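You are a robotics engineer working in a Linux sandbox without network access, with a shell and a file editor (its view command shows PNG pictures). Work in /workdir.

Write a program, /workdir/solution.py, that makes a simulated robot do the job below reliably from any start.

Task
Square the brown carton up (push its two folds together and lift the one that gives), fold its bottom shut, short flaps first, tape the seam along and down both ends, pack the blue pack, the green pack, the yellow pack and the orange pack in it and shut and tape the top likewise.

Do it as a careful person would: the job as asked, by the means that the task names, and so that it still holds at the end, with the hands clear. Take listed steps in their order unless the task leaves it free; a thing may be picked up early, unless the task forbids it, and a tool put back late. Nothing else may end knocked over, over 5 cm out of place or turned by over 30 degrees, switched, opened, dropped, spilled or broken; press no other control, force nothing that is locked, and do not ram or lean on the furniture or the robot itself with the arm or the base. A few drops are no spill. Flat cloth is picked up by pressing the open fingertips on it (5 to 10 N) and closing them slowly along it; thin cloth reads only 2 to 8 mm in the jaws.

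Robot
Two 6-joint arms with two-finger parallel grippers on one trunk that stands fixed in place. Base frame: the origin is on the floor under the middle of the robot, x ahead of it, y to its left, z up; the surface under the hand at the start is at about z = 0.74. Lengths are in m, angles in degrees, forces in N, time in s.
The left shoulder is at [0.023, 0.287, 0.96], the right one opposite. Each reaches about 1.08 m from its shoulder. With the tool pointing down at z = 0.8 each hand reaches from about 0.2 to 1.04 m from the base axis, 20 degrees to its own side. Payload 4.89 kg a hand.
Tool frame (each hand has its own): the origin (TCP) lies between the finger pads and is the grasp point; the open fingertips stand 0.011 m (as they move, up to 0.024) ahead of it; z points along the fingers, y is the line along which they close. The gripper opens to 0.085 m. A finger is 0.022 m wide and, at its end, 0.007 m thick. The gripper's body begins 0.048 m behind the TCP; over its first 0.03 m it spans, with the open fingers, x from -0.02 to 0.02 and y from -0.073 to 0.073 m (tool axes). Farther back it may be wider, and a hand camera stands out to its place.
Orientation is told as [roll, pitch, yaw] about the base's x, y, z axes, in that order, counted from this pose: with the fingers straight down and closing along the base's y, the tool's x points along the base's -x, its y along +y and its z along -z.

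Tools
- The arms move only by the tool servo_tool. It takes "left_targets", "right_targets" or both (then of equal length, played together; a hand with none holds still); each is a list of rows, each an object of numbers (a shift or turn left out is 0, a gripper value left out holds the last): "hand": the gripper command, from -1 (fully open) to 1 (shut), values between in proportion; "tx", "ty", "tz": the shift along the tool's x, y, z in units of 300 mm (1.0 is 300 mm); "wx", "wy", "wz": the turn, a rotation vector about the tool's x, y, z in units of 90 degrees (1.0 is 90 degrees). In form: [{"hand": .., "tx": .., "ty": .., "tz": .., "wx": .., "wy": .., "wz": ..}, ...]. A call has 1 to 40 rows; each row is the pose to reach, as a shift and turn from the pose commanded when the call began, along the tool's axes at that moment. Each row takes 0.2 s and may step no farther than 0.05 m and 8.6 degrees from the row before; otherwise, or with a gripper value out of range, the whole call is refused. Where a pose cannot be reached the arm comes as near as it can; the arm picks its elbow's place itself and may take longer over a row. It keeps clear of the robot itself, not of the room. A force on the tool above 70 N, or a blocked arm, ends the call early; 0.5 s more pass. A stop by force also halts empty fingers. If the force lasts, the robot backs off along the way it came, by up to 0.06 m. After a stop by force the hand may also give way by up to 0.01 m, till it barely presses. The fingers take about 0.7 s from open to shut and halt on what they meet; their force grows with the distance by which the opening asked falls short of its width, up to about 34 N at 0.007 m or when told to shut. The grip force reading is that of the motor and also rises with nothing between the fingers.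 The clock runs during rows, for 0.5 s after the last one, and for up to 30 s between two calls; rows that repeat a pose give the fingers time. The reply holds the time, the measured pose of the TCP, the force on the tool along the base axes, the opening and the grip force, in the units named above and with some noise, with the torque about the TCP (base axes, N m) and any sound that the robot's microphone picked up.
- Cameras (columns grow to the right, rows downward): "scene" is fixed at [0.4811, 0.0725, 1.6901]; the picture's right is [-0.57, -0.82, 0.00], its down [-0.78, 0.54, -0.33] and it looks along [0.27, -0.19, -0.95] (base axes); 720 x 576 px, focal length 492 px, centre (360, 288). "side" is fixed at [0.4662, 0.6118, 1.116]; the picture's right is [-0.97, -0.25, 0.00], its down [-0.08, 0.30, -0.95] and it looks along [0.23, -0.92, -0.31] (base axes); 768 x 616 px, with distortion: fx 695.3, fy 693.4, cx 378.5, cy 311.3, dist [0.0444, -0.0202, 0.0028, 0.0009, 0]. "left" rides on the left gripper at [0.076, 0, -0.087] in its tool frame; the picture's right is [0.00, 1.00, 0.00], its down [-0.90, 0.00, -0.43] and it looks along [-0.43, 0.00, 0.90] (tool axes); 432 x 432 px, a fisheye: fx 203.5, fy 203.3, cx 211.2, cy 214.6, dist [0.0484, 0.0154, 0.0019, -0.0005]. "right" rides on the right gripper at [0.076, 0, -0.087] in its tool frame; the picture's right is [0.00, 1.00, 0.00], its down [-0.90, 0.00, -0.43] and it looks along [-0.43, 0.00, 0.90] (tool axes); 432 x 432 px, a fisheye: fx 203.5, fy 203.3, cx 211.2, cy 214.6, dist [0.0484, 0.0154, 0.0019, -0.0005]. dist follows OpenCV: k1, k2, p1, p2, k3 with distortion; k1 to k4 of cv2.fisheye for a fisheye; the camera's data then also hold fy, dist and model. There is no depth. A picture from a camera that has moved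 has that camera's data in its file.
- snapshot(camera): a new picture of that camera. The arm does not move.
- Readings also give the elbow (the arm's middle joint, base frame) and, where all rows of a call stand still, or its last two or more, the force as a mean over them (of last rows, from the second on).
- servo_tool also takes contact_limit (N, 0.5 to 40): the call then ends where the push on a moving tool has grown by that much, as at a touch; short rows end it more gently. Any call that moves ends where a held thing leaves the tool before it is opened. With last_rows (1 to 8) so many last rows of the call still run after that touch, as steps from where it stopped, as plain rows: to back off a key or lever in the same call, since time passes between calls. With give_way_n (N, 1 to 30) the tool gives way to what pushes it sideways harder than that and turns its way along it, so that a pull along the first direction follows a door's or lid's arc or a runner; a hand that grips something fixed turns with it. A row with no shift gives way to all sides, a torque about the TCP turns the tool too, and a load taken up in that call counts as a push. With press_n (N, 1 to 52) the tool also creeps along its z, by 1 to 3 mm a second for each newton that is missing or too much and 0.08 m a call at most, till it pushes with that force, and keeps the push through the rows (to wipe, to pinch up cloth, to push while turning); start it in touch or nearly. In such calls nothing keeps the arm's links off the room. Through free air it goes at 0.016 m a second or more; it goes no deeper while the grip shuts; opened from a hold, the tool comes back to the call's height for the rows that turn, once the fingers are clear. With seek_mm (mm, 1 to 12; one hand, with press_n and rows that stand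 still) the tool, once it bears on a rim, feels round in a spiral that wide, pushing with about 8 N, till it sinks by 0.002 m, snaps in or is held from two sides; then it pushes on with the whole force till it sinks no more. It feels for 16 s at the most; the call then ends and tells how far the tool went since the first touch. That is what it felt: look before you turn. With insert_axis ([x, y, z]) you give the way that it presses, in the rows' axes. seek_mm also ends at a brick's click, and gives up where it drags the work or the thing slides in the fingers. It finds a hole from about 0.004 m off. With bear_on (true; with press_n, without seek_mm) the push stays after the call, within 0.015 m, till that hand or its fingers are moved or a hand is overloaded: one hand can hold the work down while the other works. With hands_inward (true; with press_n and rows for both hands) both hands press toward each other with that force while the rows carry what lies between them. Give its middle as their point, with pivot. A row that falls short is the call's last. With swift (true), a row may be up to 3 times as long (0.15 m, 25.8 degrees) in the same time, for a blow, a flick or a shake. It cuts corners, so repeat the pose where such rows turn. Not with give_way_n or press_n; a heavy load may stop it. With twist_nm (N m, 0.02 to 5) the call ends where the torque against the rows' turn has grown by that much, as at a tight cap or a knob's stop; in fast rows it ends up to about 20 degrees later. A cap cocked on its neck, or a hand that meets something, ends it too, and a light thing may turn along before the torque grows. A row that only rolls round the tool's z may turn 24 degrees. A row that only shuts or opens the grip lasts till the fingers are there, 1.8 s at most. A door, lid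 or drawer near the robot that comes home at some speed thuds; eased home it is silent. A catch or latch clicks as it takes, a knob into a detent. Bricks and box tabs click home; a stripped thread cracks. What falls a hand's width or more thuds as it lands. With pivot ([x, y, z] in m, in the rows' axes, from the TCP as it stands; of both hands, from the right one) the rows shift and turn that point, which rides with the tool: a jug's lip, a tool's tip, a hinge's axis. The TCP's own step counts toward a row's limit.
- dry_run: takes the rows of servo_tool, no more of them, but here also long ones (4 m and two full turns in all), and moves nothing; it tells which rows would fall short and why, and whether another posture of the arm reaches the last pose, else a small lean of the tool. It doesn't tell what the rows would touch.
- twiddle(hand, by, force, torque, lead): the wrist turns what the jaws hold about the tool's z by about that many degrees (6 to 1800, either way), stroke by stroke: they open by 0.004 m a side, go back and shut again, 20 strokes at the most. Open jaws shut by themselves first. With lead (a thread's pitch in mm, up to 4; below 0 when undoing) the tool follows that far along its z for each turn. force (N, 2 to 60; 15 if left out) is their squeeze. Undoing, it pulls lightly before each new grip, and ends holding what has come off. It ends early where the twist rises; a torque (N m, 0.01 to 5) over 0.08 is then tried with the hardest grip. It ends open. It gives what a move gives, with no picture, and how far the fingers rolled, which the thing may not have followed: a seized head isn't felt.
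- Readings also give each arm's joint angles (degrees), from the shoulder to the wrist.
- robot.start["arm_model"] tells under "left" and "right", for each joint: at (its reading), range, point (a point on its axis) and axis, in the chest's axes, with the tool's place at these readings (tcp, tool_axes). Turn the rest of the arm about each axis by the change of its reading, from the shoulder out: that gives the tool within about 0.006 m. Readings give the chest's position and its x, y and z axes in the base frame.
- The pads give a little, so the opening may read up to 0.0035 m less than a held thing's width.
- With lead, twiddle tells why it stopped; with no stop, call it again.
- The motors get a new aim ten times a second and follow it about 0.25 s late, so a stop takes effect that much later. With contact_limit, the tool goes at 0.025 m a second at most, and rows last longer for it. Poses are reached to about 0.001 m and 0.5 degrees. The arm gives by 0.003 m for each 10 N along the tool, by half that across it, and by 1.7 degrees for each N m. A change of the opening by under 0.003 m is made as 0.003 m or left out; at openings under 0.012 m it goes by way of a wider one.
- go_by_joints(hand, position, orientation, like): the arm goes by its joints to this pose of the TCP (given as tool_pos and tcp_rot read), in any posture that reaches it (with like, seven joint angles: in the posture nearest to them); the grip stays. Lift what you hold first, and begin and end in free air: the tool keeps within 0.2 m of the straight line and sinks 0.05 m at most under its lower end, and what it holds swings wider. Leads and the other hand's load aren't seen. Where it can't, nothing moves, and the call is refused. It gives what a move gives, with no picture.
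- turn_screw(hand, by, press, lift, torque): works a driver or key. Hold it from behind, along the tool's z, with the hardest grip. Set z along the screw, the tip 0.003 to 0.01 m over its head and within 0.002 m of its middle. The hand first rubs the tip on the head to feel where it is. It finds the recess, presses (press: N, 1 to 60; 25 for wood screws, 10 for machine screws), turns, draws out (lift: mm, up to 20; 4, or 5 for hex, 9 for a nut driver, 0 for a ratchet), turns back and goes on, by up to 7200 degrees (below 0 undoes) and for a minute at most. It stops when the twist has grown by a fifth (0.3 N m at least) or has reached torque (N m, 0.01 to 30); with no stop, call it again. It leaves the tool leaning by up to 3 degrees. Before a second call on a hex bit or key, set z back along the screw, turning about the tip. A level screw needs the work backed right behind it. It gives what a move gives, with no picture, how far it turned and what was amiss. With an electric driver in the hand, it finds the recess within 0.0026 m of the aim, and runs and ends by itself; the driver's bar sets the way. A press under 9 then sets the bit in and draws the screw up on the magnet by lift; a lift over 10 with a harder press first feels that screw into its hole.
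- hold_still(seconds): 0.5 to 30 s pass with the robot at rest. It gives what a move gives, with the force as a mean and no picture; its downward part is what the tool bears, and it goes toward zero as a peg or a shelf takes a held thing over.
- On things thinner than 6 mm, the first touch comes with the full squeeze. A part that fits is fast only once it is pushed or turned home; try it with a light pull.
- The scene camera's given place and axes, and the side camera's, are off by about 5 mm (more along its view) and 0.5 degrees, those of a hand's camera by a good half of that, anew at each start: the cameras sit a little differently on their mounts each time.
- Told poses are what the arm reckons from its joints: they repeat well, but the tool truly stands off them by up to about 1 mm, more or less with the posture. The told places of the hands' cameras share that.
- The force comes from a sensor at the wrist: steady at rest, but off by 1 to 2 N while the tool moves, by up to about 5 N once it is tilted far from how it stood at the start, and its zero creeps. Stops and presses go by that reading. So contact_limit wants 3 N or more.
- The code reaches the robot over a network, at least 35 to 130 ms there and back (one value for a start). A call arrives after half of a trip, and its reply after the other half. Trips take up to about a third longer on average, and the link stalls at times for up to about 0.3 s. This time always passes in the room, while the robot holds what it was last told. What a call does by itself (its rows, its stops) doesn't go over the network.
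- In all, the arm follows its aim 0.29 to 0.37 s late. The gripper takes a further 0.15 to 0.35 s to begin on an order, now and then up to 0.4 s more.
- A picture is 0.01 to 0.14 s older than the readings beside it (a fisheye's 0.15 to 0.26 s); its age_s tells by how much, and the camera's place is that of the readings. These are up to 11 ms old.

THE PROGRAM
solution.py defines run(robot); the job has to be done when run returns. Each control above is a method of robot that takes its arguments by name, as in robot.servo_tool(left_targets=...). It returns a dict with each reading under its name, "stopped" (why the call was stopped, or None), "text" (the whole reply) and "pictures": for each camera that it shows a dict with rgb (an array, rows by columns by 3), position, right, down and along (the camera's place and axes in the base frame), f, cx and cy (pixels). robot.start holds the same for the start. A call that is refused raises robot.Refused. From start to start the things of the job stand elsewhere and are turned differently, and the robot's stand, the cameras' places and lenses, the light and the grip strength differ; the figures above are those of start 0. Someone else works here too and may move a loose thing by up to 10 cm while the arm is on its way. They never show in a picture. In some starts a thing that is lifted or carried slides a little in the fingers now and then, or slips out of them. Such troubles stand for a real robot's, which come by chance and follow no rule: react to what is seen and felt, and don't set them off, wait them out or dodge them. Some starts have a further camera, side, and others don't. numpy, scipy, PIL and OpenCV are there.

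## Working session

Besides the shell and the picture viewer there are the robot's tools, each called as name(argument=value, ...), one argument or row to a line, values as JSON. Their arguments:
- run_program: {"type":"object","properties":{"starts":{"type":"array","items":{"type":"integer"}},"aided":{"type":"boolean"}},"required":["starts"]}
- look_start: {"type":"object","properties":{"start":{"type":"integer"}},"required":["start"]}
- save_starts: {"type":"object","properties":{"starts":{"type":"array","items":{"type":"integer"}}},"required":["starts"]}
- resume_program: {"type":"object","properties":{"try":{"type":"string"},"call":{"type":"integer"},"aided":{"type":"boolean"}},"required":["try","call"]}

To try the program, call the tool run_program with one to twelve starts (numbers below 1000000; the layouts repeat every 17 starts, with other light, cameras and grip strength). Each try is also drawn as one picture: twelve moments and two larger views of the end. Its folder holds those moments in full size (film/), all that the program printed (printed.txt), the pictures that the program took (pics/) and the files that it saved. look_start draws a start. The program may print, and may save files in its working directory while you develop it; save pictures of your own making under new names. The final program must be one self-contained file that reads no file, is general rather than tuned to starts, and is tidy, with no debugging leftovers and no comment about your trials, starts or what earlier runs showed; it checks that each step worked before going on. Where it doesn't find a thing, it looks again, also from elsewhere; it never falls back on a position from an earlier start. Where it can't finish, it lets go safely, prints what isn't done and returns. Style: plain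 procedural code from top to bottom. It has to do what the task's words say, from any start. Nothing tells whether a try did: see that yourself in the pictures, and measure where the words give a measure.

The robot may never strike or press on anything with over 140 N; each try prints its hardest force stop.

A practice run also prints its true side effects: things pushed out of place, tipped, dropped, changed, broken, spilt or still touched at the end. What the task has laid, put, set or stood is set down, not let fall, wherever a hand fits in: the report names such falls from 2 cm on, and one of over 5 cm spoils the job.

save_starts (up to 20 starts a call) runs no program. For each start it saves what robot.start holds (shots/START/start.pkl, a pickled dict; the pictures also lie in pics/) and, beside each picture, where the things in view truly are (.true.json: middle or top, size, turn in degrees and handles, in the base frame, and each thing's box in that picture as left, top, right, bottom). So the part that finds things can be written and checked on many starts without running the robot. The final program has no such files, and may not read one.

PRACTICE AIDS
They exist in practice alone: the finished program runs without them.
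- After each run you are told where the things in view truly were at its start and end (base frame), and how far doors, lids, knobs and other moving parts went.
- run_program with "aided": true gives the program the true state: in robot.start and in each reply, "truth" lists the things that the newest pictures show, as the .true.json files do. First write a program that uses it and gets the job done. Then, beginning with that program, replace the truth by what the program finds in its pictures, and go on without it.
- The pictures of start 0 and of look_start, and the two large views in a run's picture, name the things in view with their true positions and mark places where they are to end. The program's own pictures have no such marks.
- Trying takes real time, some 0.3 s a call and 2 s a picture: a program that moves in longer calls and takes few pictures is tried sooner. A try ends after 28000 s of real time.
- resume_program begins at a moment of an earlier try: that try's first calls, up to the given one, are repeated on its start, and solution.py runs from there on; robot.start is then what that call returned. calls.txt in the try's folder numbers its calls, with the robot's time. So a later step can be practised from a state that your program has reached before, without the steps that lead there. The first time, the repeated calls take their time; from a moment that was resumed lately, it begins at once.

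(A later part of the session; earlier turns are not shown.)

run_program(
  starts=[167,168,169,170,171,172,173,174,175,176,177,178],
  aided=false,
)

```text
start 167: the program ran to its end; ended at 928 s after 435 calls; force stops 0; side effects: none; picture: runs/088_start167/film.png
truly, at the start (base frame, m): brown carton middle [0.733, -0.145, 0.742], turned -71.0 degrees; blue pack middle [0.748, 0.202, 0.757], turned -4.0 degrees; brown carton inside top [0.693, -0.158, 0.818], turned -71.0 degrees; green pack middle [0.728, 0.121, 0.755], turned -163.0 degrees; yellow pack middle [0.925, 0.141, 0.753], turned 13.0 degrees; orange pack middle [0.645, 0.196, 0.754], turned -100.0 degrees; brown carton back bottom flap middle [0.7, -0.315, 0.751], turned to 0.0 degrees (shut 90.0, open 0.0); brown carton right bottom flap middle [0.714, -0.342, 0.744], turned to -0.0 degrees (shut 90.0, open 0.0); brown carton back wall middle [0.782, -0.287, 0.751], turned to 178.0 degrees (shut 90.0, open 0.0); brown carton right wall middle [0.792, -0.315, 0.744], turned to 2.0 degrees (shut 90.0, open 0.0); red tape gun middle [0.82, -0.512, 0.769], turned 9.0 degrees; brown carton front bottom flap middle [0.652, -0.173, 0.742], turned to 0.0 degrees (shut 90.0, open 0.0); brown carton right top flap middle [0.87, -0.288, 0.744], turned to -0.0 degrees (shut 90.0, open 0.0); brown carton back top flap middle [0.863, -0.259, 0.751], turned to 0.0 degrees (shut 90.0, open 0.0); brown carton left bottom flap middle [0.646, -0.143, 0.748], turned to 0.0 degrees (shut 90.0, open 0.0); brown carton left wall middle [0.724, -0.116, 0.748], turned to 2.0 degrees (shut 90.0, open 0.0)
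truly, at the end (base frame, m): brown carton middle [0.772, -0.045, 0.79], turned -45.0 degrees; blue pack middle [0.685, -0.064, 0.764], turned 132.0 degrees; brown carton inside top [0.717, -0.099, 0.748], turned -45.0 degrees; green pack middle [0.753, -0.137, 0.762], turned 133.0 degrees; yellow pack middle [0.752, -0.138, 0.79], turned -48.0 degrees; orange pack middle [0.685, -0.062, 0.795], turned 132.0 degrees
truly, parts that move: brown carton back bottom flap turns from 90 (shut) to 0 (open) degrees: 0 at the start, 0 to 90.5 on the way, 90 at the end; brown carton right bottom flap turns from 90 (shut) to 0 (open) degrees: -0 at the start, -0 to 93.3 on the way, 89.7 at the end; brown carton back wall turns from 90 (shut) to 0 (open) degrees: 178 at the start, 45 to 178 on the way, 91.1 at the end; brown carton right wall turns from 90 (shut) to 0 (open) degrees: 2 at the start, 2 to 135.1 on the way, 88.9 at the end; brown carton front bottom flap turns from 90 (shut) to 0 (open) degrees: 0 at the start, 0 to 90.3 on the way, 90 at the end; brown carton right top flap turns from 90 (shut) to 0 (open) degrees: -0 at the start, -0 to 92.3 on the way, 89.9 at the end; brown carton back top flap turns from 90 (shut) to 0 (open) degrees: 0 at the start, -0.6 to 90.3 on the way, 90.1 at the end; brown carton left bottom flap turns from 90 (shut) to 0 (open) degrees: 0 at the start, 0 to 92.9 on the way, 89.7 at the end
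The carton is packed, shut and taped.

start 168: the program ran to its end; ended at 978 s after 441 calls; force stops 0; side effects: none; picture: runs/088_start168/film.png
truly, at the start (base frame, m): brown carton middle [0.818, -0.166, 0.742], turned -67.0 degrees; blue pack middle [0.779, 0.026, 0.757], turned 110.0 degrees; brown carton inside top [0.78, -0.182, 0.818], turned -67.0 degrees; green pack middle [0.67, 0.143, 0.755], turned -121.0 degrees; yellow pack middle [0.682, -0.021, 0.753], turned -111.0 degrees; orange pack middle [0.838, 0.146, 0.754], turned 162.0 degrees; brown carton back bottom flap middle [0.796, -0.337, 0.751], turned to 0.0 degrees (shut 90.0, open 0.0); brown carton front bottom flap middle [0.739, -0.199, 0.742], turned to 0.0 degrees (shut 90.0, open 0.0); brown carton left bottom flap middle [0.731, -0.169, 0.748], turned to 0.0 degrees (shut 90.0, open 0.0); brown carton right bottom flap middle [0.812, -0.363, 0.744], turned to -0.0 degrees (shut 90.0, open 0.0); brown carton back wall middle [0.876, -0.304, 0.751], turned to 178.0 degrees (shut 90.0, open 0.0); brown carton left wall middle [0.807, -0.138, 0.748], turned to 2.0 degrees (shut 90.0, open 0.0); red tape gun middle [0.83, -0.553, 0.769], turned 21.0 degrees
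truly, at the end (base frame, m): brown carton middle [0.772, -0.19, 0.79], turned -45.0 degrees; blue pack middle [0.684, -0.211, 0.764], turned 135.0 degrees; brown carton inside top [0.717, -0.243, 0.748], turned -45.0 degrees; green pack middle [0.752, -0.281, 0.762], turned 135.0 degrees; yellow pack middle [0.755, -0.282, 0.79], turned -45.0 degrees; orange pack middle [0.683, -0.21, 0.795], turned -45.0 degrees
truly, parts that move: brown carton back bottom flap turns from 90 (shut) to 0 (open) degrees: 0 at the start, 0 to 90.4 on the way, 90 at the end; brown carton front bottom flap turns from 90 (shut) to 0 (open) degrees: 0 at the start, 0 to 90.3 on the way, 90 at the end; brown carton left bottom flap turns from 90 (shut) to 0 (open) degrees: 0 at the start, 0 to 93.3 on the way, 89.7 at the end; brown carton right bottom flap turns from 90 (shut) to 0 (open) degrees: -0 at the start, -0 to 93.8 on the way, 89.7 at the end; brown carton back wall turns from 90 (shut) to 0 (open) degrees: 178 at the start, 45 to 178 on the way, 91.6 at the end; brown carton left wall turns from 90 (shut) to 0 (open) degrees: 2 at the start, 2 to 135.1 on the way, 88.4 at the end; brown carton back top flap turns from 90 (shut) to 0 (open) degrees: 0 at the start, -0.7 to 90.3 on the way, 90 at the end; brown carton front top flap turns from 90 (shut) to 0 (open) degrees: 0 at the start, -0.1 to 90.4 on the way, 90.2 at the end
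The carton is packed, shut and taped.

start 169: the program ran to its end; ended at 1139 s after 506 calls; force stops 0; side effects: none; picture: runs/088_start169/film.png
truly, at the start (base frame, m): blue pack middle [0.665, 0.065, 0.757], turned -115.0 degrees; brown carton inside top [0.745, -0.137, 0.818], turned -69.0 degrees; green pack middle [0.795, 0.107, 0.755], turned -18.0 degrees; yellow pack middle [0.938, 0.098, 0.753], turned 48.0 degrees; orange pack middle [0.743, 0.206, 0.754], turned 43.0 degrees; brown carton back bottom flap middle [0.758, -0.293, 0.751], turned to 0.0 degrees (shut 90.0, open 0.0); brown carton front bottom flap middle [0.704, -0.153, 0.742], turned to 0.0 degrees (shut 90.0, open 0.0); brown carton left bottom flap middle [0.697, -0.124, 0.748], turned to 0.0 degrees (shut 90.0, open 0.0); brown carton right bottom flap middle [0.772, -0.32, 0.744], turned to -0.0 degrees (shut 90.0, open 0.0); brown carton back wall middle [0.838, -0.262, 0.751], turned to 178.0 degrees (shut 90.0, open 0.0); brown carton left wall middle [0.774, -0.094, 0.748], turned to 2.0 degrees (shut 90.0, open 0.0); brown carton right wall middle [0.849, -0.29, 0.744], turned to 2.0 degrees (shut 90.0, open 0.0); brown carton left top flap middle [0.851, -0.064, 0.748], turned to 0.0 degrees (shut 90.0, open 0.0); brown carton back top flap middle [0.919, -0.231, 0.751], turned to 0.0 degrees (shut 90.0, open 0.0); brown carton front top flap middle [0.865, -0.091, 0.742], turned to 0.0 degrees (shut 90.0, open 0.0); brown carton right top flap middle [0.926, -0.26, 0.744], turned to -0.0 degrees (shut 90.0, open 0.0)
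truly, at the end (base frame, m): brown carton middle [0.771, -0.109, 0.79], turned -45.0 degrees; blue pack middle [0.681, -0.13, 0.764], turned 136.0 degrees; brown carton inside top [0.717, -0.163, 0.748], turned -45.0 degrees; green pack middle [0.751, -0.199, 0.762], turned -44.0 degrees; yellow pack middle [0.751, -0.198, 0.79], turned 135.0 degrees; orange pack middle [0.68, -0.13, 0.795], turned -45.0 degrees
truly, parts that move: brown carton back bottom flap turns from 90 (shut) to 0 (open) degrees: 0 at the start, 0 to 90.5 on the way, 90 at the end; brown carton front bottom flap turns from 90 (shut) to 0 (open) degrees: 0 at the start, 0 to 90.3 on the way, 90 at the end; brown carton left bottom flap turns from 90 (shut) to 0 (open) degrees: 0 at the start, 0 to 93.5 on the way, 89.7 at the end; brown carton right bottom flap turns from 90 (shut) to 0 (open) degrees: -0 at the start, -0 to 94.3 on the way, 89.7 at the end; brown carton back wall turns from 90 (shut) to 0 (open) degrees: 178 at the start, 45 to 178 on the way, 91.4 at the end; brown carton left wall turns from 90 (shut) to 0 (open) degrees: 2 at the start, 2 to 135.1 on the way, 88.6 at the end; brown carton right wall turns from 90 (shut) to 0 (open) degrees: 2 at the start, 2 to 135.1 on the way, 88.6 at the end; brown carton left top flap turns from 90 (shut) to 0 (open) degrees: 0 at the start, 0 to 91.8 on the way, 89.9 at the end
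Trying to pack the blue pack: the blue pack has slipped out of the fingers.
Trying to pack the yellow pack: the yellow pack is not between the fingers.
Trying to pack the yellow pack: the yellow pack has slipped out of the fingers.
Trying to pack the orange pack: the orange pack has slipped out of the fingers.
The carton is packed, shut and taped.

start 170: the program ran to its end; ended at 895 s after 426 calls; force stops 0; side effects: none; picture: runs/088_start170/film.png
truly, at the start (base frame, m): blue pack middle [0.623, 0.027, 0.757], turned -38.0 degrees; brown carton inside top [0.741, -0.217, 0.818], turned -101.0 degrees; green pack middle [0.771, -0.018, 0.755], turned 150.0 degrees; yellow pack middle [0.85, 0.106, 0.753], turned -177.0 degrees; orange pack middle [0.859, 0.014, 0.754], turned 99.0 degrees; brown carton back bottom flap middle [0.67, -0.356, 0.751], turned to 0.0 degrees (shut 90.0, open 0.0); brown carton right bottom flap middle [0.668, -0.386, 0.744], turned to -0.0 degrees (shut 90.0, open 0.0); brown carton back wall middle [0.755, -0.372, 0.751], turned to 178.0 degrees (shut 90.0, open 0.0); brown carton right wall middle [0.749, -0.401, 0.744], turned to 2.0 degrees (shut 90.0, open 0.0); brown carton front bottom flap middle [0.698, -0.208, 0.742], turned to 0.0 degrees (shut 90.0, open 0.0); brown carton left bottom flap middle [0.707, -0.179, 0.748], turned to 0.0 degrees (shut 90.0, open 0.0); brown carton right top flap middle [0.83, -0.417, 0.744], turned to -0.0 degrees (shut 90.0, open 0.0); brown carton back top flap middle [0.839, -0.388, 0.751], turned to 0.0 degrees (shut 90.0, open 0.0); red tape gun middle [0.768, -0.574, 0.769], turned 5.0 degrees; brown carton left wall middle [0.788, -0.195, 0.748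], turned to 2.0 degrees (shut 90.0, open 0.0); brown carton front top flap middle [0.867, -0.24, 0.742], turned to 0.0 degrees (shut 90.0, open 0.0)
truly, at the end (base frame, m): brown carton middle [0.766, -0.15, 0.79], turned -45.0 degrees; blue pack middle [0.677, -0.168, 0.764], turned 133.0 degrees; brown carton inside top [0.711, -0.204, 0.748], turned -45.0 degrees; green pack middle [0.746, -0.241, 0.762], turned -47.0 degrees; yellow pack middle [0.747, -0.242, 0.79], turned 134.0 degrees; orange pack middle [0.677, -0.169, 0.795], turned 134.0 degrees
truly, parts that move: brown carton back bottom flap turns from 90 (shut) to 0 (open) degrees: 0 at the start, 0 to 90.4 on the way, 90 at the end; brown carton right bottom flap turns from 90 (shut) to 0 (open) degrees: -0 at the start, -0 to 92.8 on the way, 89.7 at the end; brown carton back wall turns from 90 (shut) to 0 (open) degrees: 178 at the start, 45 to 178 on the way, 91.4 at the end; brown carton right wall turns from 90 (shut) to 0 (open) degrees: 2 at the start, 2 to 135.1 on the way, 88.6 at the end; brown carton front bottom flap turns from 90 (shut) to 0 (open) degrees: 0 at the start, 0 to 90.3 on the way, 90 at the end; brown carton left bottom flap turns from 90 (shut) to 0 (open) degrees: 0 at the start, 0 to 92.5 on the way, 89.7 at the end; brown carton right top flap turns from 90 (shut) to 0 (open) degrees: -0 at the start, -0 to 92.3 on the way, 89.9 at the end; brown carton back top flap turns from 90 (shut) to 0 (open) degrees: 0 at the start, -0.8 to 90.3 on the way, 90 at the end
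The carton is packed, shut and taped.

start 171: the program ran to its end; ended at 1025 s after 465 calls; force stops 0; side effects: none; picture: runs/088_start171/film.png
truly, at the start (base frame, m): brown carton middle [0.769, -0.147, 0.742], turned -72.0 degrees; blue pack middle [0.76, 0.042, 0.757], turned -166.0 degrees; brown carton inside top [0.729, -0.16, 0.818], turned -72.0 degrees; green pack middle [0.863, 0.034, 0.755], turned 162.0 degrees; yellow pack middle [0.898, 0.149, 0.753], turned 161.0 degrees; orange pack middle [0.761, 0.16, 0.754], turned 49.0 degrees; brown carton back bottom flap middle [0.735, -0.316, 0.751], turned to 0.0 degrees (shut 90.0, open 0.0); brown carton right bottom flap middle [0.748, -0.343, 0.744], turned to -0.0 degrees (shut 90.0, open 0.0); brown carton back wall middle [0.816, -0.289, 0.751], turned to 178.0 degrees (shut 90.0, open 0.0); brown carton right wall middle [0.826, -0.318, 0.744], turned to 2.0 degrees (shut 90.0, open 0.0); brown carton front bottom flap middle [0.687, -0.174, 0.742], turned to 0.0 degrees (shut 90.0, open 0.0); brown carton left bottom flap middle [0.681, -0.144, 0.748], turned to 0.0 degrees (shut 90.0, open 0.0); brown carton left wall middle [0.76, -0.118, 0.748], turned to 2.0 degrees (shut 90.0, open 0.0); red tape gun middle [0.865, -0.531, 0.769], turned 2.0 degrees; brown carton back top flap middle [0.898, -0.262, 0.751], turned to 0.0 degrees (shut 90.0, open 0.0); brown carton right top flap middle [0.904, -0.291, 0.744], turned to -0.0 degrees (shut 90.0, open 0.0)
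truly, at the end (base frame, m): brown carton middle [0.823, -0.134, 0.79], turned -46.0 degrees; blue pack middle [0.729, -0.152, 0.764], turned 134.0 degrees; brown carton inside top [0.768, -0.187, 0.748], turned -46.0 degrees; green pack middle [0.801, -0.224, 0.762], turned 134.0 degrees; yellow pack middle [0.804, -0.225, 0.79], turned 134.0 degrees; orange pack middle [0.734, -0.153, 0.795], turned 134.0 degrees
truly, parts that move: brown carton back bottom flap turns from 90 (shut) to 0 (open) degrees: 0 at the start, 0 to 90.5 on the way, 90 at the end; brown carton right bottom flap turns from 90 (shut) to 0 (open) degrees: -0 at the start, -0 to 95 on the way, 89.7 at the end; brown carton back wall turns from 90 (shut) to 0 (open) degrees: 178 at the start, 45 to 178 on the way, 91.6 at the end; brown carton right wall turns from 90 (shut) to 0 (open) degrees: 2 at the start, 2 to 135.1 on the way, 88.4 at the end; brown carton front bottom flap turns from 90 (shut) to 0 (open) degrees: 0 at the start, 0 to 90.3 on the way, 90 at the end; brown carton left bottom flap turns from 90 (shut) to 0 (open) degrees: 0 at the start, 0 to 94 on the way, 89.7 at the end; brown carton left wall turns from 90 (shut) to 0 (open) degrees: 2 at the start, 2 to 135.1 on the way, 88.4 at the end; brown carton back top flap turns from 90 (shut) to 0 (open) degrees: 0 at the start, -1.2 to 90.3 on the way, 90.1 at the end
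The carton is packed, shut and taped.

start 172: the program ran to its end; ended at 903 s after 436 calls; force stops 0; side effects: none; picture: runs/088_start172/film.png
truly, at the start (base frame, m): brown carton middle [0.828, -0.089, 0.742], turned -109.0 degrees; blue pack middle [0.656, 0.085, 0.757], turned -68.0 degrees; brown carton inside top [0.789, -0.075, 0.818], turned -109.0 degrees; green pack middle [0.884, 0.115, 0.755], turned -31.0 degrees; yellow pack middle [0.748, 0.169, 0.753], turned 111.0 degrees; orange pack middle [0.655, 0.175, 0.754], turned 11.0 degrees; brown carton right bottom flap middle [0.691, -0.231, 0.744], turned to -0.0 degrees (shut 90.0, open 0.0); brown carton back bottom flap middle [0.697, -0.201, 0.751], turned to 0.0 degrees (shut 90.0, open 0.0); brown carton back wall middle [0.778, -0.23, 0.751], turned to 178.0 degrees (shut 90.0, open 0.0); red tape gun middle [0.778, -0.44, 0.769], turned 32.0 degrees; brown carton back top flap middle [0.86, -0.259, 0.751], turned to 0.0 degrees (shut 90.0, open 0.0); brown carton front bottom flap middle [0.747, -0.06, 0.742], turned to 0.0 degrees (shut 90.0, open 0.0); brown carton left bottom flap middle [0.761, -0.033, 0.748], turned to 0.0 degrees (shut 90.0, open 0.0); brown carton left wall middle [0.838, -0.06, 0.748], turned to 2.0 degrees (shut 90.0, open 0.0); brown carton front top flap middle [0.91, -0.117, 0.742], turned to 0.0 degrees (shut 90.0, open 0.0); brown carton left top flap middle [0.916, -0.088, 0.748], turned to 0.0 degrees (shut 90.0, open 0.0)
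truly, at the end (base frame, m): brown carton middle [0.762, -0.084, 0.79], turned -45.0 degrees; blue pack middle [0.672, -0.101, 0.764], turned 135.0 degrees; brown carton inside top [0.708, -0.138, 0.748], turned -45.0 degrees; green pack middle [0.745, -0.175, 0.762], turned -45.0 degrees; yellow pack middle [0.748, -0.177, 0.79], turned 135.0 degrees; orange pack middle [0.677, -0.106, 0.795], turned -44.0 degrees
truly, parts that move: brown carton right bottom flap turns from 90 (shut) to 0 (open) degrees: -0 at the start, -0 to 93.3 on the way, 89.7 at the end; brown carton back bottom flap turns from 90 (shut) to 0 (open) degrees: 0 at the start, 0 to 90.4 on the way, 90 at the end; brown carton back wall turns from 90 (shut) to 0 (open) degrees: 178 at the start, 45 to 178 on the way, 92.2 at the end; brown carton back top flap turns from 90 (shut) to 0 (open) degrees: 0 at the start, -0.8 to 90.3 on the way, 90.1 at the end; brown carton front bottom flap turns from 90 (shut) to 0 (open) degrees: 0 at the start, 0 to 90.3 on the way, 90 at the end; brown carton left bottom flap turns from 90 (shut) to 0 (open) degrees: 0 at the start, 0 to 93 on the way, 89.7 at the end; brown carton left wall turns from 90 (shut) to 0 (open) degrees: 2 at the start, 2 to 135.1 on the way, 87.7 at the end; brown carton front top flap turns from 90 (shut) to 0 (open) degrees: 0 at the start, -0.2 to 90.4 on the way, 90.2 at the end
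Trying to pack the blue pack: the fingers have come down on the blue pack.
The carton is packed, shut and taped.

start 173: the program ran to its end; ended at 958 s after 435 calls; force stops 0; side effects: none; picture: runs/088_start173/film.png
truly, at the start (base frame, m): brown carton middle [0.714, -0.076, 0.742], turned -88.0 degrees; blue pack middle [0.682, 0.174, 0.757], turned -83.0 degrees; brown carton inside top [0.672, -0.077, 0.818], turned -88.0 degrees; green pack middle [0.806, 0.1, 0.755], turned 136.0 degrees; yellow pack middle [0.885, 0.236, 0.753], turned -180.0 degrees; orange pack middle [0.774, 0.201, 0.754], turned 86.0 degrees; brown carton back bottom flap middle [0.633, -0.229, 0.751], turned to 0.0 degrees (shut 90.0, open 0.0); brown carton right bottom flap middle [0.638, -0.259, 0.744], turned to -0.0 degrees (shut 90.0, open 0.0); brown carton front bottom flap middle [0.628, -0.079, 0.742], turned to 0.0 degrees (shut 90.0, open 0.0); brown carton left bottom flap middle [0.631, -0.049, 0.748], turned to 0.0 degrees (shut 90.0, open 0.0); brown carton back wall middle [0.72, -0.226, 0.751], turned to 178.0 degrees (shut 90.0, open 0.0); brown carton left wall middle [0.713, -0.046, 0.748], turned to 2.0 degrees (shut 90.0, open 0.0); brown carton back top flap middle [0.806, -0.222, 0.751], turned to 0.0 degrees (shut 90.0, open 0.0); brown carton front top flap middle [0.801, -0.073, 0.742], turned to 0.0 degrees (shut 90.0, open 0.0); brown carton left top flap middle [0.796, -0.043, 0.748], turned to 0.0 degrees (shut 90.0, open 0.0)
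truly, at the end (base frame, m): brown carton middle [0.768, -0.045, 0.79], turned -46.0 degrees; blue pack middle [0.679, -0.066, 0.764], turned 135.0 degrees; brown carton inside top [0.713, -0.098, 0.748], turned -46.0 degrees; green pack middle [0.749, -0.136, 0.762], turned 135.0 degrees; yellow pack middle [0.751, -0.14, 0.79], turned 135.0 degrees; orange pack middle [0.677, -0.065, 0.795], turned -45.0 degrees
truly, parts that move: brown carton back bottom flap turns from 90 (shut) to 0 (open) degrees: 0 at the start, 0 to 90.4 on the way, 90 at the end; brown carton right bottom flap turns from 90 (shut) to 0 (open) degrees: -0 at the start, -0 to 94.2 on the way, 89.7 at the end; brown carton front bottom flap turns from 90 (shut) to 0 (open) degrees: 0 at the start, 0 to 90.3 on the way, 90 at the end; brown carton left bottom flap turns from 90 (shut) to 0 (open) degrees: 0 at the start, 0 to 93.5 on the way, 89.7 at the end; brown carton back wall turns from 90 (shut) to 0 (open) degrees: 178 at the start, 45 to 178 on the way, 91.9 at the end; brown carton left wall turns from 90 (shut) to 0 (open) degrees: 2 at the start, 2 to 135.1 on the way, 88.1 at the end; brown carton back top flap turns from 90 (shut) to 0 (open) degrees: 0 at the start, -0.6 to 90.3 on the way, 90.1 at the end; brown carton front top flap turns from 90 (shut) to 0 (open) degrees: 0 at the start, 0 to 90.4 on the way, 90.2 at the end
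The carton is packed, shut and taped.

start 174: the program ran to its end; ended at 1638 s after 735 calls; force stops 0; side effects: none; picture: runs/088_start174/film.png
truly, at the start (base frame, m): brown carton middle [0.854, -0.108, 0.742], turned -84.0 degrees; blue pack middle [0.705, 0.086, 0.757], turned -6.0 degrees; brown carton inside top [0.812, -0.112, 0.818], turned -84.0 degrees; green pack middle [0.814, 0.116, 0.755], turned -61.0 degrees; yellow pack middle [0.924, 0.195, 0.753], turned -68.0 degrees; orange pack middle [0.722, 0.224, 0.754], turned -47.0 degrees; brown carton back bottom flap middle [0.783, -0.266, 0.751], turned to 0.0 degrees (shut 90.0, open 0.0); brown carton right bottom flap middle [0.79, -0.296, 0.744], turned to -0.0 degrees (shut 90.0, open 0.0); brown carton front bottom flap middle [0.768, -0.117, 0.742], turned to 0.0 degrees (shut 90.0, open 0.0); brown carton left bottom flap middle [0.769, -0.087, 0.748], turned to 0.0 degrees (shut 90.0, open 0.0); brown carton back wall middle [0.869, -0.257, 0.751], turned to 178.0 degrees (shut 90.0, open 0.0); brown carton left wall middle [0.851, -0.078, 0.748], turned to 2.0 degrees (shut 90.0, open 0.0); brown carton back top flap middle [0.955, -0.249, 0.751], turned to 0.0 degrees (shut 90.0, open 0.0)
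truly, at the end (base frame, m): brown carton middle [0.821, -0.08, 0.79], turned -46.0 degrees; blue pack middle [0.731, -0.1, 0.764], turned -45.0 degrees; brown carton inside top [0.766, -0.133, 0.748], turned -46.0 degrees; green pack middle [0.801, -0.175, 0.762], turned -46.0 degrees; yellow pack middle [0.8, -0.173, 0.79], turned -46.0 degrees; orange pack middle [0.731, -0.101, 0.795], turned 135.0 degrees
truly, parts that move: brown carton back bottom flap turns from 90 (shut) to 0 (open) degrees: 0 at the start, 0 to 90.4 on the way, 90 at the end; brown carton right bottom flap turns from 90 (shut) to 0 (open) degrees: -0 at the start, -0 to 94.6 on the way, 89.7 at the end; brown carton front bottom flap turns from 90 (shut) to 0 (open) degrees: 0 at the start, 0 to 90.3 on the way, 90 at the end; brown carton left bottom flap turns from 90 (shut) to 0 (open) degrees: 0 at the start, 0 to 93.6 on the way, 89.7 at the end; brown carton back wall turns from 90 (shut) to 0 (open) degrees: 178 at the start, 45 to 178 on the way, 92.3 at the end; brown carton left wall turns from 90 (shut) to 0 (open) degrees: 2 at the start, 2 to 135.1 on the way, 87.7 at the end; brown carton back top flap turns from 90 (shut) to 0 (open) degrees: 0 at the start, -0.2 to 90.3 on the way, 90.1 at the end; brown carton front top flap turns from 90 (shut) to 0 (open) degrees: 0 at the start, 0 to 90.4 on the way, 90.3 at the end
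Trying to shut and tape its top: the tape does not follow the roller.
Trying to put the tape gun back: the tape gun has slipped out of the fingers.
Trying to put the tape gun back: the tape gun is not to be seen.
Trying to put the tape gun back: the tape gun is not to be seen.
Trying to put the tape gun back: the tape gun is not to be seen.
Trying to put the tape gun back: the tape gun is not to be seen.
Trying to put the tape gun back: the tape gun is not to be seen.
Trying to put the tape gun back: the tape gun is not to be seen.
Trying to put the tape gun back: the tape gun is not to be seen.
Trying to put the tape gun back: the tape gun is not to be seen.
Trying to put the tape gun back: the tape gun is not to be seen.
Trying to put the tape gun back: the tape gun is not to be seen.
Trying to put the tape gun back: the tape gun is not to be seen.
Not done: put the tape gun back.

start 175: the program ran to its end; ended at 908 s after 428 calls; force stops 0; side effects: none; picture: runs/088_start175/film.png
truly, at the start (base frame, m): brown carton middle [0.726, -0.178, 0.742], turned -70.0 degrees; blue pack middle [0.934, 0.125, 0.757], turned -163.0 degrees; brown carton inside top [0.686, -0.192, 0.818], turned -70.0 degrees; green pack middle [0.799, 0.041, 0.755], turned -58.0 degrees; yellow pack middle [0.83, 0.149, 0.753], turned 53.0 degrees; orange pack middle [0.681, 0.13, 0.754], turned -102.0 degrees; brown carton back bottom flap middle [0.697, -0.348, 0.751], turned to 0.0 degrees (shut 90.0, open 0.0); brown carton right bottom flap middle [0.711, -0.375, 0.744], turned to -0.0 degrees (shut 90.0, open 0.0); brown carton front bottom flap middle [0.645, -0.208, 0.742], turned to 0.0 degrees (shut 90.0, open 0.0); brown carton left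 bottom flap middle [0.638, -0.178, 0.748], turned to 0.0 degrees (shut 90.0, open 0.0); brown carton back wall middle [0.778, -0.318, 0.751], turned to 178.0 degrees (shut 90.0, open 0.0); brown carton right wall middle [0.788, -0.347, 0.744], turned to 2.0 degrees (shut 90.0, open 0.0); brown carton left wall middle [0.715, -0.149, 0.748], turned to 2.0 degrees (shut 90.0, open 0.0); brown carton back top flap middle [0.859, -0.288, 0.751], turned to 0.0 degrees (shut 90.0, open 0.0)
truly, at the end (base frame, m): brown carton middle [0.77, -0.064, 0.79], turned -45.0 degrees; blue pack middle [0.684, -0.086, 0.764], turned -45.0 degrees; brown carton inside top [0.716, -0.119, 0.748], turned -45.0 degrees; green pack middle [0.754, -0.155, 0.762], turned -45.0 degrees; yellow pack middle [0.753, -0.155, 0.79], turned -44.0 degrees; orange pack middle [0.683, -0.086, 0.795], turned 136.0 degrees
truly, parts that move: brown carton back bottom flap turns from 90 (shut) to 0 (open) degrees: 0 at the start, 0 to 90.5 on the way, 90 at the end; brown carton right bottom flap turns from 90 (shut) to 0 (open) degrees: -0 at the start, -0 to 94.6 on the way, 89.7 at the end; brown carton front bottom flap turns from 90 (shut) to 0 (open) degrees: 0 at the start, 0 to 90.3 on the way, 90 at the end; brown carton left bottom flap turns from 90 (shut) to 0 (open) degrees: 0 at the start, 0 to 93.5 on the way, 89.7 at the end; brown carton back wall turns from 90 (shut) to 0 (open) degrees: 178 at the start, 45 to 178 on the way, 91.8 at the end; brown carton right wall turns from 90 (shut) to 0 (open) degrees: 2 at the start, 2 to 135.1 on the way, 88.2 at the end; brown carton left wall turns from 90 (shut) to 0 (open) degrees: 2 at the start, 2 to 135.1 on the way, 88.2 at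 the end; brown carton back top flap turns from 90 (shut) to 0 (open) degrees: 0 at the start, -0.8 to 90.3 on the way, 90.1 at the end
The carton is packed, shut and taped.

start 176: the program ran to its end; ended at 935 s after 419 calls; force stops 0; side effects: none; picture: runs/088_start176/film.png
truly, at the start (base frame, m): brown carton middle [0.837, -0.238, 0.742], turned -132.0 degrees; blue pack middle [0.857, -0.03, 0.757], turned 163.0 degrees; brown carton inside top [0.806, -0.21, 0.818], turned -132.0 degrees; green pack middle [0.805, 0.066, 0.755], turned 44.0 degrees; yellow pack middle [0.918, 0.086, 0.753], turned 163.0 degrees; orange pack middle [0.661, 0.107, 0.754], turned 87.0 degrees; brown carton right bottom flap middle [0.655, -0.315, 0.744], turned to -0.0 degrees (shut 90.0, open 0.0); brown carton back bottom flap middle [0.672, -0.291, 0.751], turned to 0.0 degrees (shut 90.0, open 0.0); brown carton back wall middle [0.736, -0.349, 0.751], turned to 178.0 degrees (shut 90.0, open 0.0); brown carton back top flap middle [0.799, -0.407, 0.751], turned to 0.0 degrees (shut 90.0, open 0.0); brown carton front bottom flap middle [0.773, -0.18, 0.742], turned to 0.0 degrees (shut 90.0, open 0.0); brown carton left bottom flap middle [0.796, -0.16, 0.748], turned to 0.0 degrees (shut 90.0, open 0.0)
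truly, at the end (base frame, m): brown carton middle [0.772, -0.083, 0.79], turned -45.0 degrees; blue pack middle [0.692, -0.1, 0.764], turned -52.0 degrees; brown carton inside top [0.718, -0.137, 0.748], turned -45.0 degrees; green pack middle [0.752, -0.172, 0.762], turned 130.0 degrees; yellow pack middle [0.754, -0.175, 0.79], turned 130.0 degrees; orange pack middle [0.689, -0.096, 0.795], turned 129.0 degrees
truly, parts that move: brown carton right bottom flap turns from 90 (shut) to 0 (open) degrees: -0 at the start, -0 to 95.4 on the way, 89.7 at the end; brown carton back bottom flap turns from 90 (shut) to 0 (open) degrees: 0 at the start, 0 to 90.5 on the way, 90 at the end; brown carton back wall turns from 90 (shut) to 0 (open) degrees: 178 at the start, 45 to 178 on the way, 91.9 at the end; brown carton back top flap turns from 90 (shut) to 0 (open) degrees: 0 at the start, -0.3 to 90.3 on the way, 90.1 at the end; brown carton front bottom flap turns from 90 (shut) to 0 (open) degrees: 0 at the start, 0 to 90.3 on the way, 90 at the end; brown carton left bottom flap turns from 90 (shut) to 0 (open) degrees: 0 at the start, 0 to 94.1 on the way, 89.7 at the end; brown carton left wall turns from 90 (shut) to 0 (open) degrees: 2 at the start, 2 to 135.1 on the way, 88.1 at the end; brown carton front top flap turns from 90 (shut) to 0 (open) degrees: 0 at the start, -0.6 to 90.4 on the way, 90.2 at the end
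The carton is packed, shut and taped.

start 177: the program ran to its end; ended at 1164 s after 518 calls; force stops 0; side effects: none; picture: runs/088_start177/film.png
truly, at the start (base frame, m): blue pack middle [0.805, 0.122, 0.757], turned 61.0 degrees; brown carton inside top [0.836, -0.193, 0.818], turned -74.0 degrees; green pack middle [0.864, 0.014, 0.755], turned 45.0 degrees; yellow pack middle [0.916, 0.112, 0.753], turned -76.0 degrees; orange pack middle [1.002, 0.0, 0.754], turned -66.0 degrees; brown carton front bottom flap middle [0.793, -0.205, 0.742], turned to 0.0 degrees (shut 90.0, open 0.0); brown carton left bottom flap middle [0.789, -0.175, 0.748], turned to 0.0 degrees (shut 90.0, open 0.0); brown carton back bottom flap middle [0.834, -0.349, 0.751], turned to 0.0 degrees (shut 90.0, open 0.0); brown carton right bottom flap middle [0.846, -0.377, 0.744], turned to -0.0 degrees (shut 90.0, open 0.0); brown carton left wall middle [0.868, -0.153, 0.748], turned to 2.0 degrees (shut 90.0, open 0.0); brown carton back wall middle [0.917, -0.326, 0.751], turned to 178.0 degrees (shut 90.0, open 0.0)
truly, at the end (base frame, m): brown carton middle [0.87, -0.13, 0.79], turned -47.0 degrees; blue pack middle [0.781, -0.146, 0.764], turned 134.0 degrees; brown carton inside top [0.814, -0.182, 0.748], turned -47.0 degrees; green pack middle [0.852, -0.222, 0.762], turned 134.0 degrees; yellow pack middle [0.851, -0.221, 0.79], turned -46.0 degrees; orange pack middle [0.783, -0.149, 0.795], turned 135.0 degrees
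truly, parts that move: brown carton front bottom flap turns from 90 (shut) to 0 (open) degrees: 0 at the start, 0 to 90.3 on the way, 90 at the end; brown carton left bottom flap turns from 90 (shut) to 0 (open) degrees: 0 at the start, 0 to 94 on the way, 89.7 at the end; brown carton back bottom flap turns from 90 (shut) to 0 (open) degrees: 0 at the start, 0 to 90.4 on the way, 90 at the end; brown carton right bottom flap turns from 90 (shut) to 0 (open) degrees: -0 at the start, -0 to 95.8 on the way, 89.7 at the end; brown carton left wall turns from 90 (shut) to 0 (open) degrees: 2 at the start, 2 to 135 on the way, 87.5 at the end; brown carton back wall turns from 90 (shut) to 0 (open) degrees: 178 at the start, 45 to 178 on the way, 92.5 at the end; brown carton right wall turns from 90 (shut) to 0 (open) degrees: 2 at the start, 2 to 135.1 on the way, 87.5 at the end; brown carton back top flap turns from 90 (shut) to 0 (open) degrees: 0 at the start, -0.2 to 90.3 on the way, 90.1 at the end
The carton is packed, shut and taped.

start 178: the program ran to its end; ended at 943 s after 438 calls; force stops 0; side effects: none; picture: runs/088_start178/film.png
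truly, at the start (base frame, m): brown carton middle [0.712, -0.146, 0.742], turned -68.0 degrees; blue pack middle [0.622, 0.172, 0.757], turned -162.0 degrees; brown carton inside top [0.673, -0.161, 0.818], turned -68.0 degrees; green pack middle [0.869, 0.078, 0.755], turned -129.0 degrees; yellow pack middle [0.765, 0.087, 0.753], turned -147.0 degrees; orange pack middle [0.78, 0.195, 0.754], turned -38.0 degrees; brown carton back bottom flap middle [0.688, -0.317, 0.751], turned to 0.0 degrees (shut 90.0, open 0.0); brown carton right bottom flap middle [0.703, -0.343, 0.744], turned to -0.0 degrees (shut 90.0, open 0.0); brown carton front bottom flap middle [0.632, -0.178, 0.742], turned to 0.0 degrees (shut 90.0, open 0.0); brown carton back wall middle [0.768, -0.284, 0.751], turned to 178.0 degrees (shut 90.0, open 0.0); brown carton left bottom flap middle [0.624, -0.149, 0.748], turned to 0.0 degrees (shut 90.0, open 0.0); brown carton right wall middle [0.78, -0.312, 0.744], turned to 2.0 degrees (shut 90.0, open 0.0); brown carton left wall middle [0.7, -0.118, 0.748], turned to 2.0 degrees (shut 90.0, open 0.0); red tape gun middle [0.78, -0.48, 0.769], turned 23.0 degrees; brown carton back top flap middle [0.848, -0.252, 0.751], turned to 0.0 degrees (shut 90.0, open 0.0); brown carton right top flap middle [0.856, -0.281, 0.744], turned to -0.0 degrees (shut 90.0, open 0.0)
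truly, at the end (base frame, m): brown carton middle [0.764, -0.045, 0.79], turned -46.0 degrees; blue pack middle [0.678, -0.065, 0.764], turned -46.0 degrees; brown carton inside top [0.709, -0.099, 0.748], turned -46.0 degrees; green pack middle [0.746, -0.136, 0.762], turned 134.0 degrees; yellow pack middle [0.748, -0.138, 0.79], turned -46.0 degrees; orange pack middle [0.675, -0.064, 0.795], turned 134.0 degrees
truly, parts that move: brown carton back bottom flap turns from 90 (shut) to 0 (open) degrees: 0 at the start, 0 to 90.5 on the way, 90 at the end; brown carton right bottom flap turns from 90 (shut) to 0 (open) degrees: -0 at the start, -0 to 94.5 on the way, 89.7 at the end; brown carton front bottom flap turns from 90 (shut) to 0 (open) degrees: 0 at the start, 0 to 90.3 on the way, 90 at the end; brown carton back wall turns from 90 (shut) to 0 (open) degrees: 178 at the start, 45 to 178 on the way, 92 at the end; brown carton left bottom flap turns from 90 (shut) to 0 (open) degrees: 0 at the start, 0 to 93.9 on the way, 89.7 at the end; brown carton right wall turns from 90 (shut) to 0 (open) degrees: 2 at the start, 2 to 135.1 on the way, 88 at the end; brown carton left wall turns from 90 (shut) to 0 (open) degrees: 2 at the start, 2 to 135.1 on the way, 88 at the end; brown carton back top flap turns from 90 (shut) to 0 (open) degrees: 0 at the start, -0.8 to 90.3 on the way, 90 at the end
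The carton is packed, shut and taped.
```

```bash
cd /workdir; ls runs/088_start174 runs/088_start174/film; cat dev/calls.py; wc -l runs/088_start174/calls.txt; sed -n 440,620p runs/088_start174/calls.txt | cut -c1-200
```

```text
runs/088_start174:
calls.txt
film
film.png
pics
printed.txt
solution.py

runs/088_start174/film:
00_0s.png
01_53s.png
02_136s.png
03_214s.png
04_333s.png
05_532s.png
06_820s.png
07_1014s.png
08_1253s.png
09_1391s.png
10_1541s.png
11_1638s.png
import sys,glob
d=sorted(glob.glob('/workdir/runs/%s*'%sys.argv[1]))[0]
P=sorted((f.split('/')[-1] for f in glob.glob(d+'/pics/*.png')),key=lambda f:int(f.split('_')[0])); P=[p for p in P if not p.startswith('000')]
S=[l.split()[0] for l in open(d+'/calls.txt') if 'snapshot' in l]
print(' '.join('%s=%s'%(p[:-4],c) for p,c in zip(P,S) if int(sys.argv[2])<=int(p.split('_')[0])<=int(sys.argv[3])))
735 runs/088_start174/calls.txt
440 1043.0 s snapshot
441 1049.3 s servo_tool
442 1052.8 s servo_tool
443 1054.0 s servo_tool
444 1056.2 s servo_tool
445 1058.7 s servo_tool
446 1063.0 s servo_tool
447 1068.5 s servo_tool
448 1068.6 s snapshot
449 1072.6 s servo_tool
450 1074.5 s servo_tool
451 1076.4 s servo_tool
452 1078.8 s servo_tool
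453 1080.3 s servo_tool
454 1081.5 s servo_tool
455 1084.8 s servo_tool
456 1089.7 s servo_tool
457 1089.9 s snapshot
458 1092.5 s servo_tool
459 1097.8 s servo_tool
460 1099.1 s servo_tool
461 1104.6 s servo_tool
462 1105.6 s servo_tool
463 1106.7 s servo_tool
464 1107.7 s servo_tool
465 1108.8 s servo_tool
466 1110.8 s servo_tool
467 1114.2 s servo_tool
468 1119.8 s servo_tool
469 1120.9 s servo_tool
470 1122.0 s servo_tool
471 1123.0 s servo_tool
472 1124.9 s servo_tool
473 1126.8 s servo_tool
474 1129.4 s servo_tool
475 1132.1 s servo_tool
476 1133.1 s servo_tool
477 1134.2 s servo_tool
478 1136.3 s servo_tool
479 1138.2 s servo_tool
480 1139.2 s servo_tool
481 1140.3 s servo_tool
482 1142.8 s servo_tool
483 1142.9 s snapshot
484 1146.6 s servo_tool
485 1146.8 s snapshot
486 1148.8 s servo_tool
487 1148.9 s snapshot
488 1150.4 s servo_tool
489 1150.6 s snapshot
490 1152.8 s servo_tool
491 1155.4 s servo_tool
492 1157.5 s servo_tool
493 1160.8 s servo_tool
494 1162.6 s servo_tool
495 1162.7 s snapshot
496 1164.6 s servo_tool
497 1166.9 s servo_tool
498 1167.0 s snapshot
499 1172.9 s servo_tool
500 1173.1 s snapshot
501 1175.2 s servo_tool
502 1175.4 s snapshot
503 1177.0 s servo_tool
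504 1177.1 s snapshot
505 1179.3 s servo_tool
506 1180.4 s servo_tool
507 1181.4 s servo_tool
508 1181.6 s snapshot
509 1183.2 s servo_tool
510 1183.4 s snapshot
511 1189.4 s servo_tool
512 1190.5 s servo_tool
513 1190.6 s snapshot
514 1193.0 s servo_tool
515 1193.1 s snapshot
516 1195.8 s servo_tool
517 1196.0 s snapshot
518 1199.0 s servo_tool
519 1200.8 s servo_tool
520 1203.5 s servo_tool
521 1205.5 s servo_tool
522 1207.6 s servo_tool
523 1209.2 s servo_tool
524 1210.2 s servo_tool
525 1211.3 s servo_tool
526 1212.3 s servo_tool
527 1213.4 s servo_tool
528 1214.5 s servo_tool
529 1215.5 s servo_tool
530 1215.7 s snapshot
531 1218.8 s servo_tool
532 1219.9 s servo_tool
533 1220.9 s servo_tool
534 1221.1 s snapshot
535 1224.4 s servo_tool
536 1225.5 s servo_tool
537 1225.7 s snapshot
538 1229.1 s servo_tool
539 1229.3 s snapshot
540 1232.5 s servo_tool
541 1232.7 s snapshot
542 1236.7 s servo_tool
543 1236.9 s snapshot
544 1238.5 s servo_tool
545 1239.6 s servo_tool
546 1240.7 s servo_tool
547 1241.7 s servo_tool
548 1242.8 s servo_tool
549 1242.9 s snapshot
550 1245.4 s servo_tool
551 1245.6 s snapshot
552 1248.1 s servo_tool
553 1248.3 s snapshot
554 1250.3 s servo_tool
555 1250.4 s snapshot
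556 1253.5 s servo_tool
557 1255.3 s servo_tool
558 1257.0 s servo_tool
559 1262.2 s servo_tool
560 1268.8 s servo_tool
561 1269.0 s snapshot
562 1271.4 s servo_tool
563 1272.9 s servo_tool
564 1275.4 s servo_tool
565 1278.5 s servo_tool
566 1283.5 s servo_tool
567 1283.7 s snapshot
568 1285.1 s servo_tool
569 1285.2 s snapshot
570 1288.0 s servo_tool
571 1288.1 s snapshot
572 1290.1 s servo_tool
573 1290.3 s snapshot
574 1293.0 s servo_tool
575 1293.2 s snapshot
576 1295.4 s servo_tool
577 1297.5 s servo_tool
578 1299.3 s servo_tool
579 1304.2 s servo_tool
580 1306.0 s servo_tool
581 1311.1 s servo_tool
582 1317.1 s servo_tool
583 1318.8 s servo_tool
584 1321.2 s servo_tool
585 1323.5 s servo_tool
586 1327.9 s servo_tool
587 1328.0 s snapshot
588 1329.9 s servo_tool
589 1330.0 s snapshot
590 1336.5 s servo_tool
591 1336.6 s snapshot
592 1342.3 s servo_tool
593 1342.4 s snapshot
594 1344.2 s servo_tool
595 1344.3 s snapshot
596 1345.9 s servo_tool
597 1346.1 s snapshot
598 1351.1 s servo_tool
599 1356.0 s servo_tool
600 1356.2 s snapshot
601 1358.0 s servo_tool
602 1358.1 s snapshot
603 1363.1 s servo_tool
604 1363.3 s snapshot
605 1368.9 s servo_tool
606 1369.1 s snapshot
607 1371.1 s servo_tool
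608 1371.2 s snapshot
609 1372.9 s servo_tool
610 1373.0 s snapshot
611 1378.0 s servo_tool
612 1382.9 s servo_tool
613 1383.1 s snapshot
614 1384.9 s servo_tool
615 1385.1 s snapshot
616 1390.5 s servo_tool
617 1390.6 s snapshot
618 1396.3 s servo_tool
619 1396.4 s snapshot
620 1398.2 s servo_tool
```

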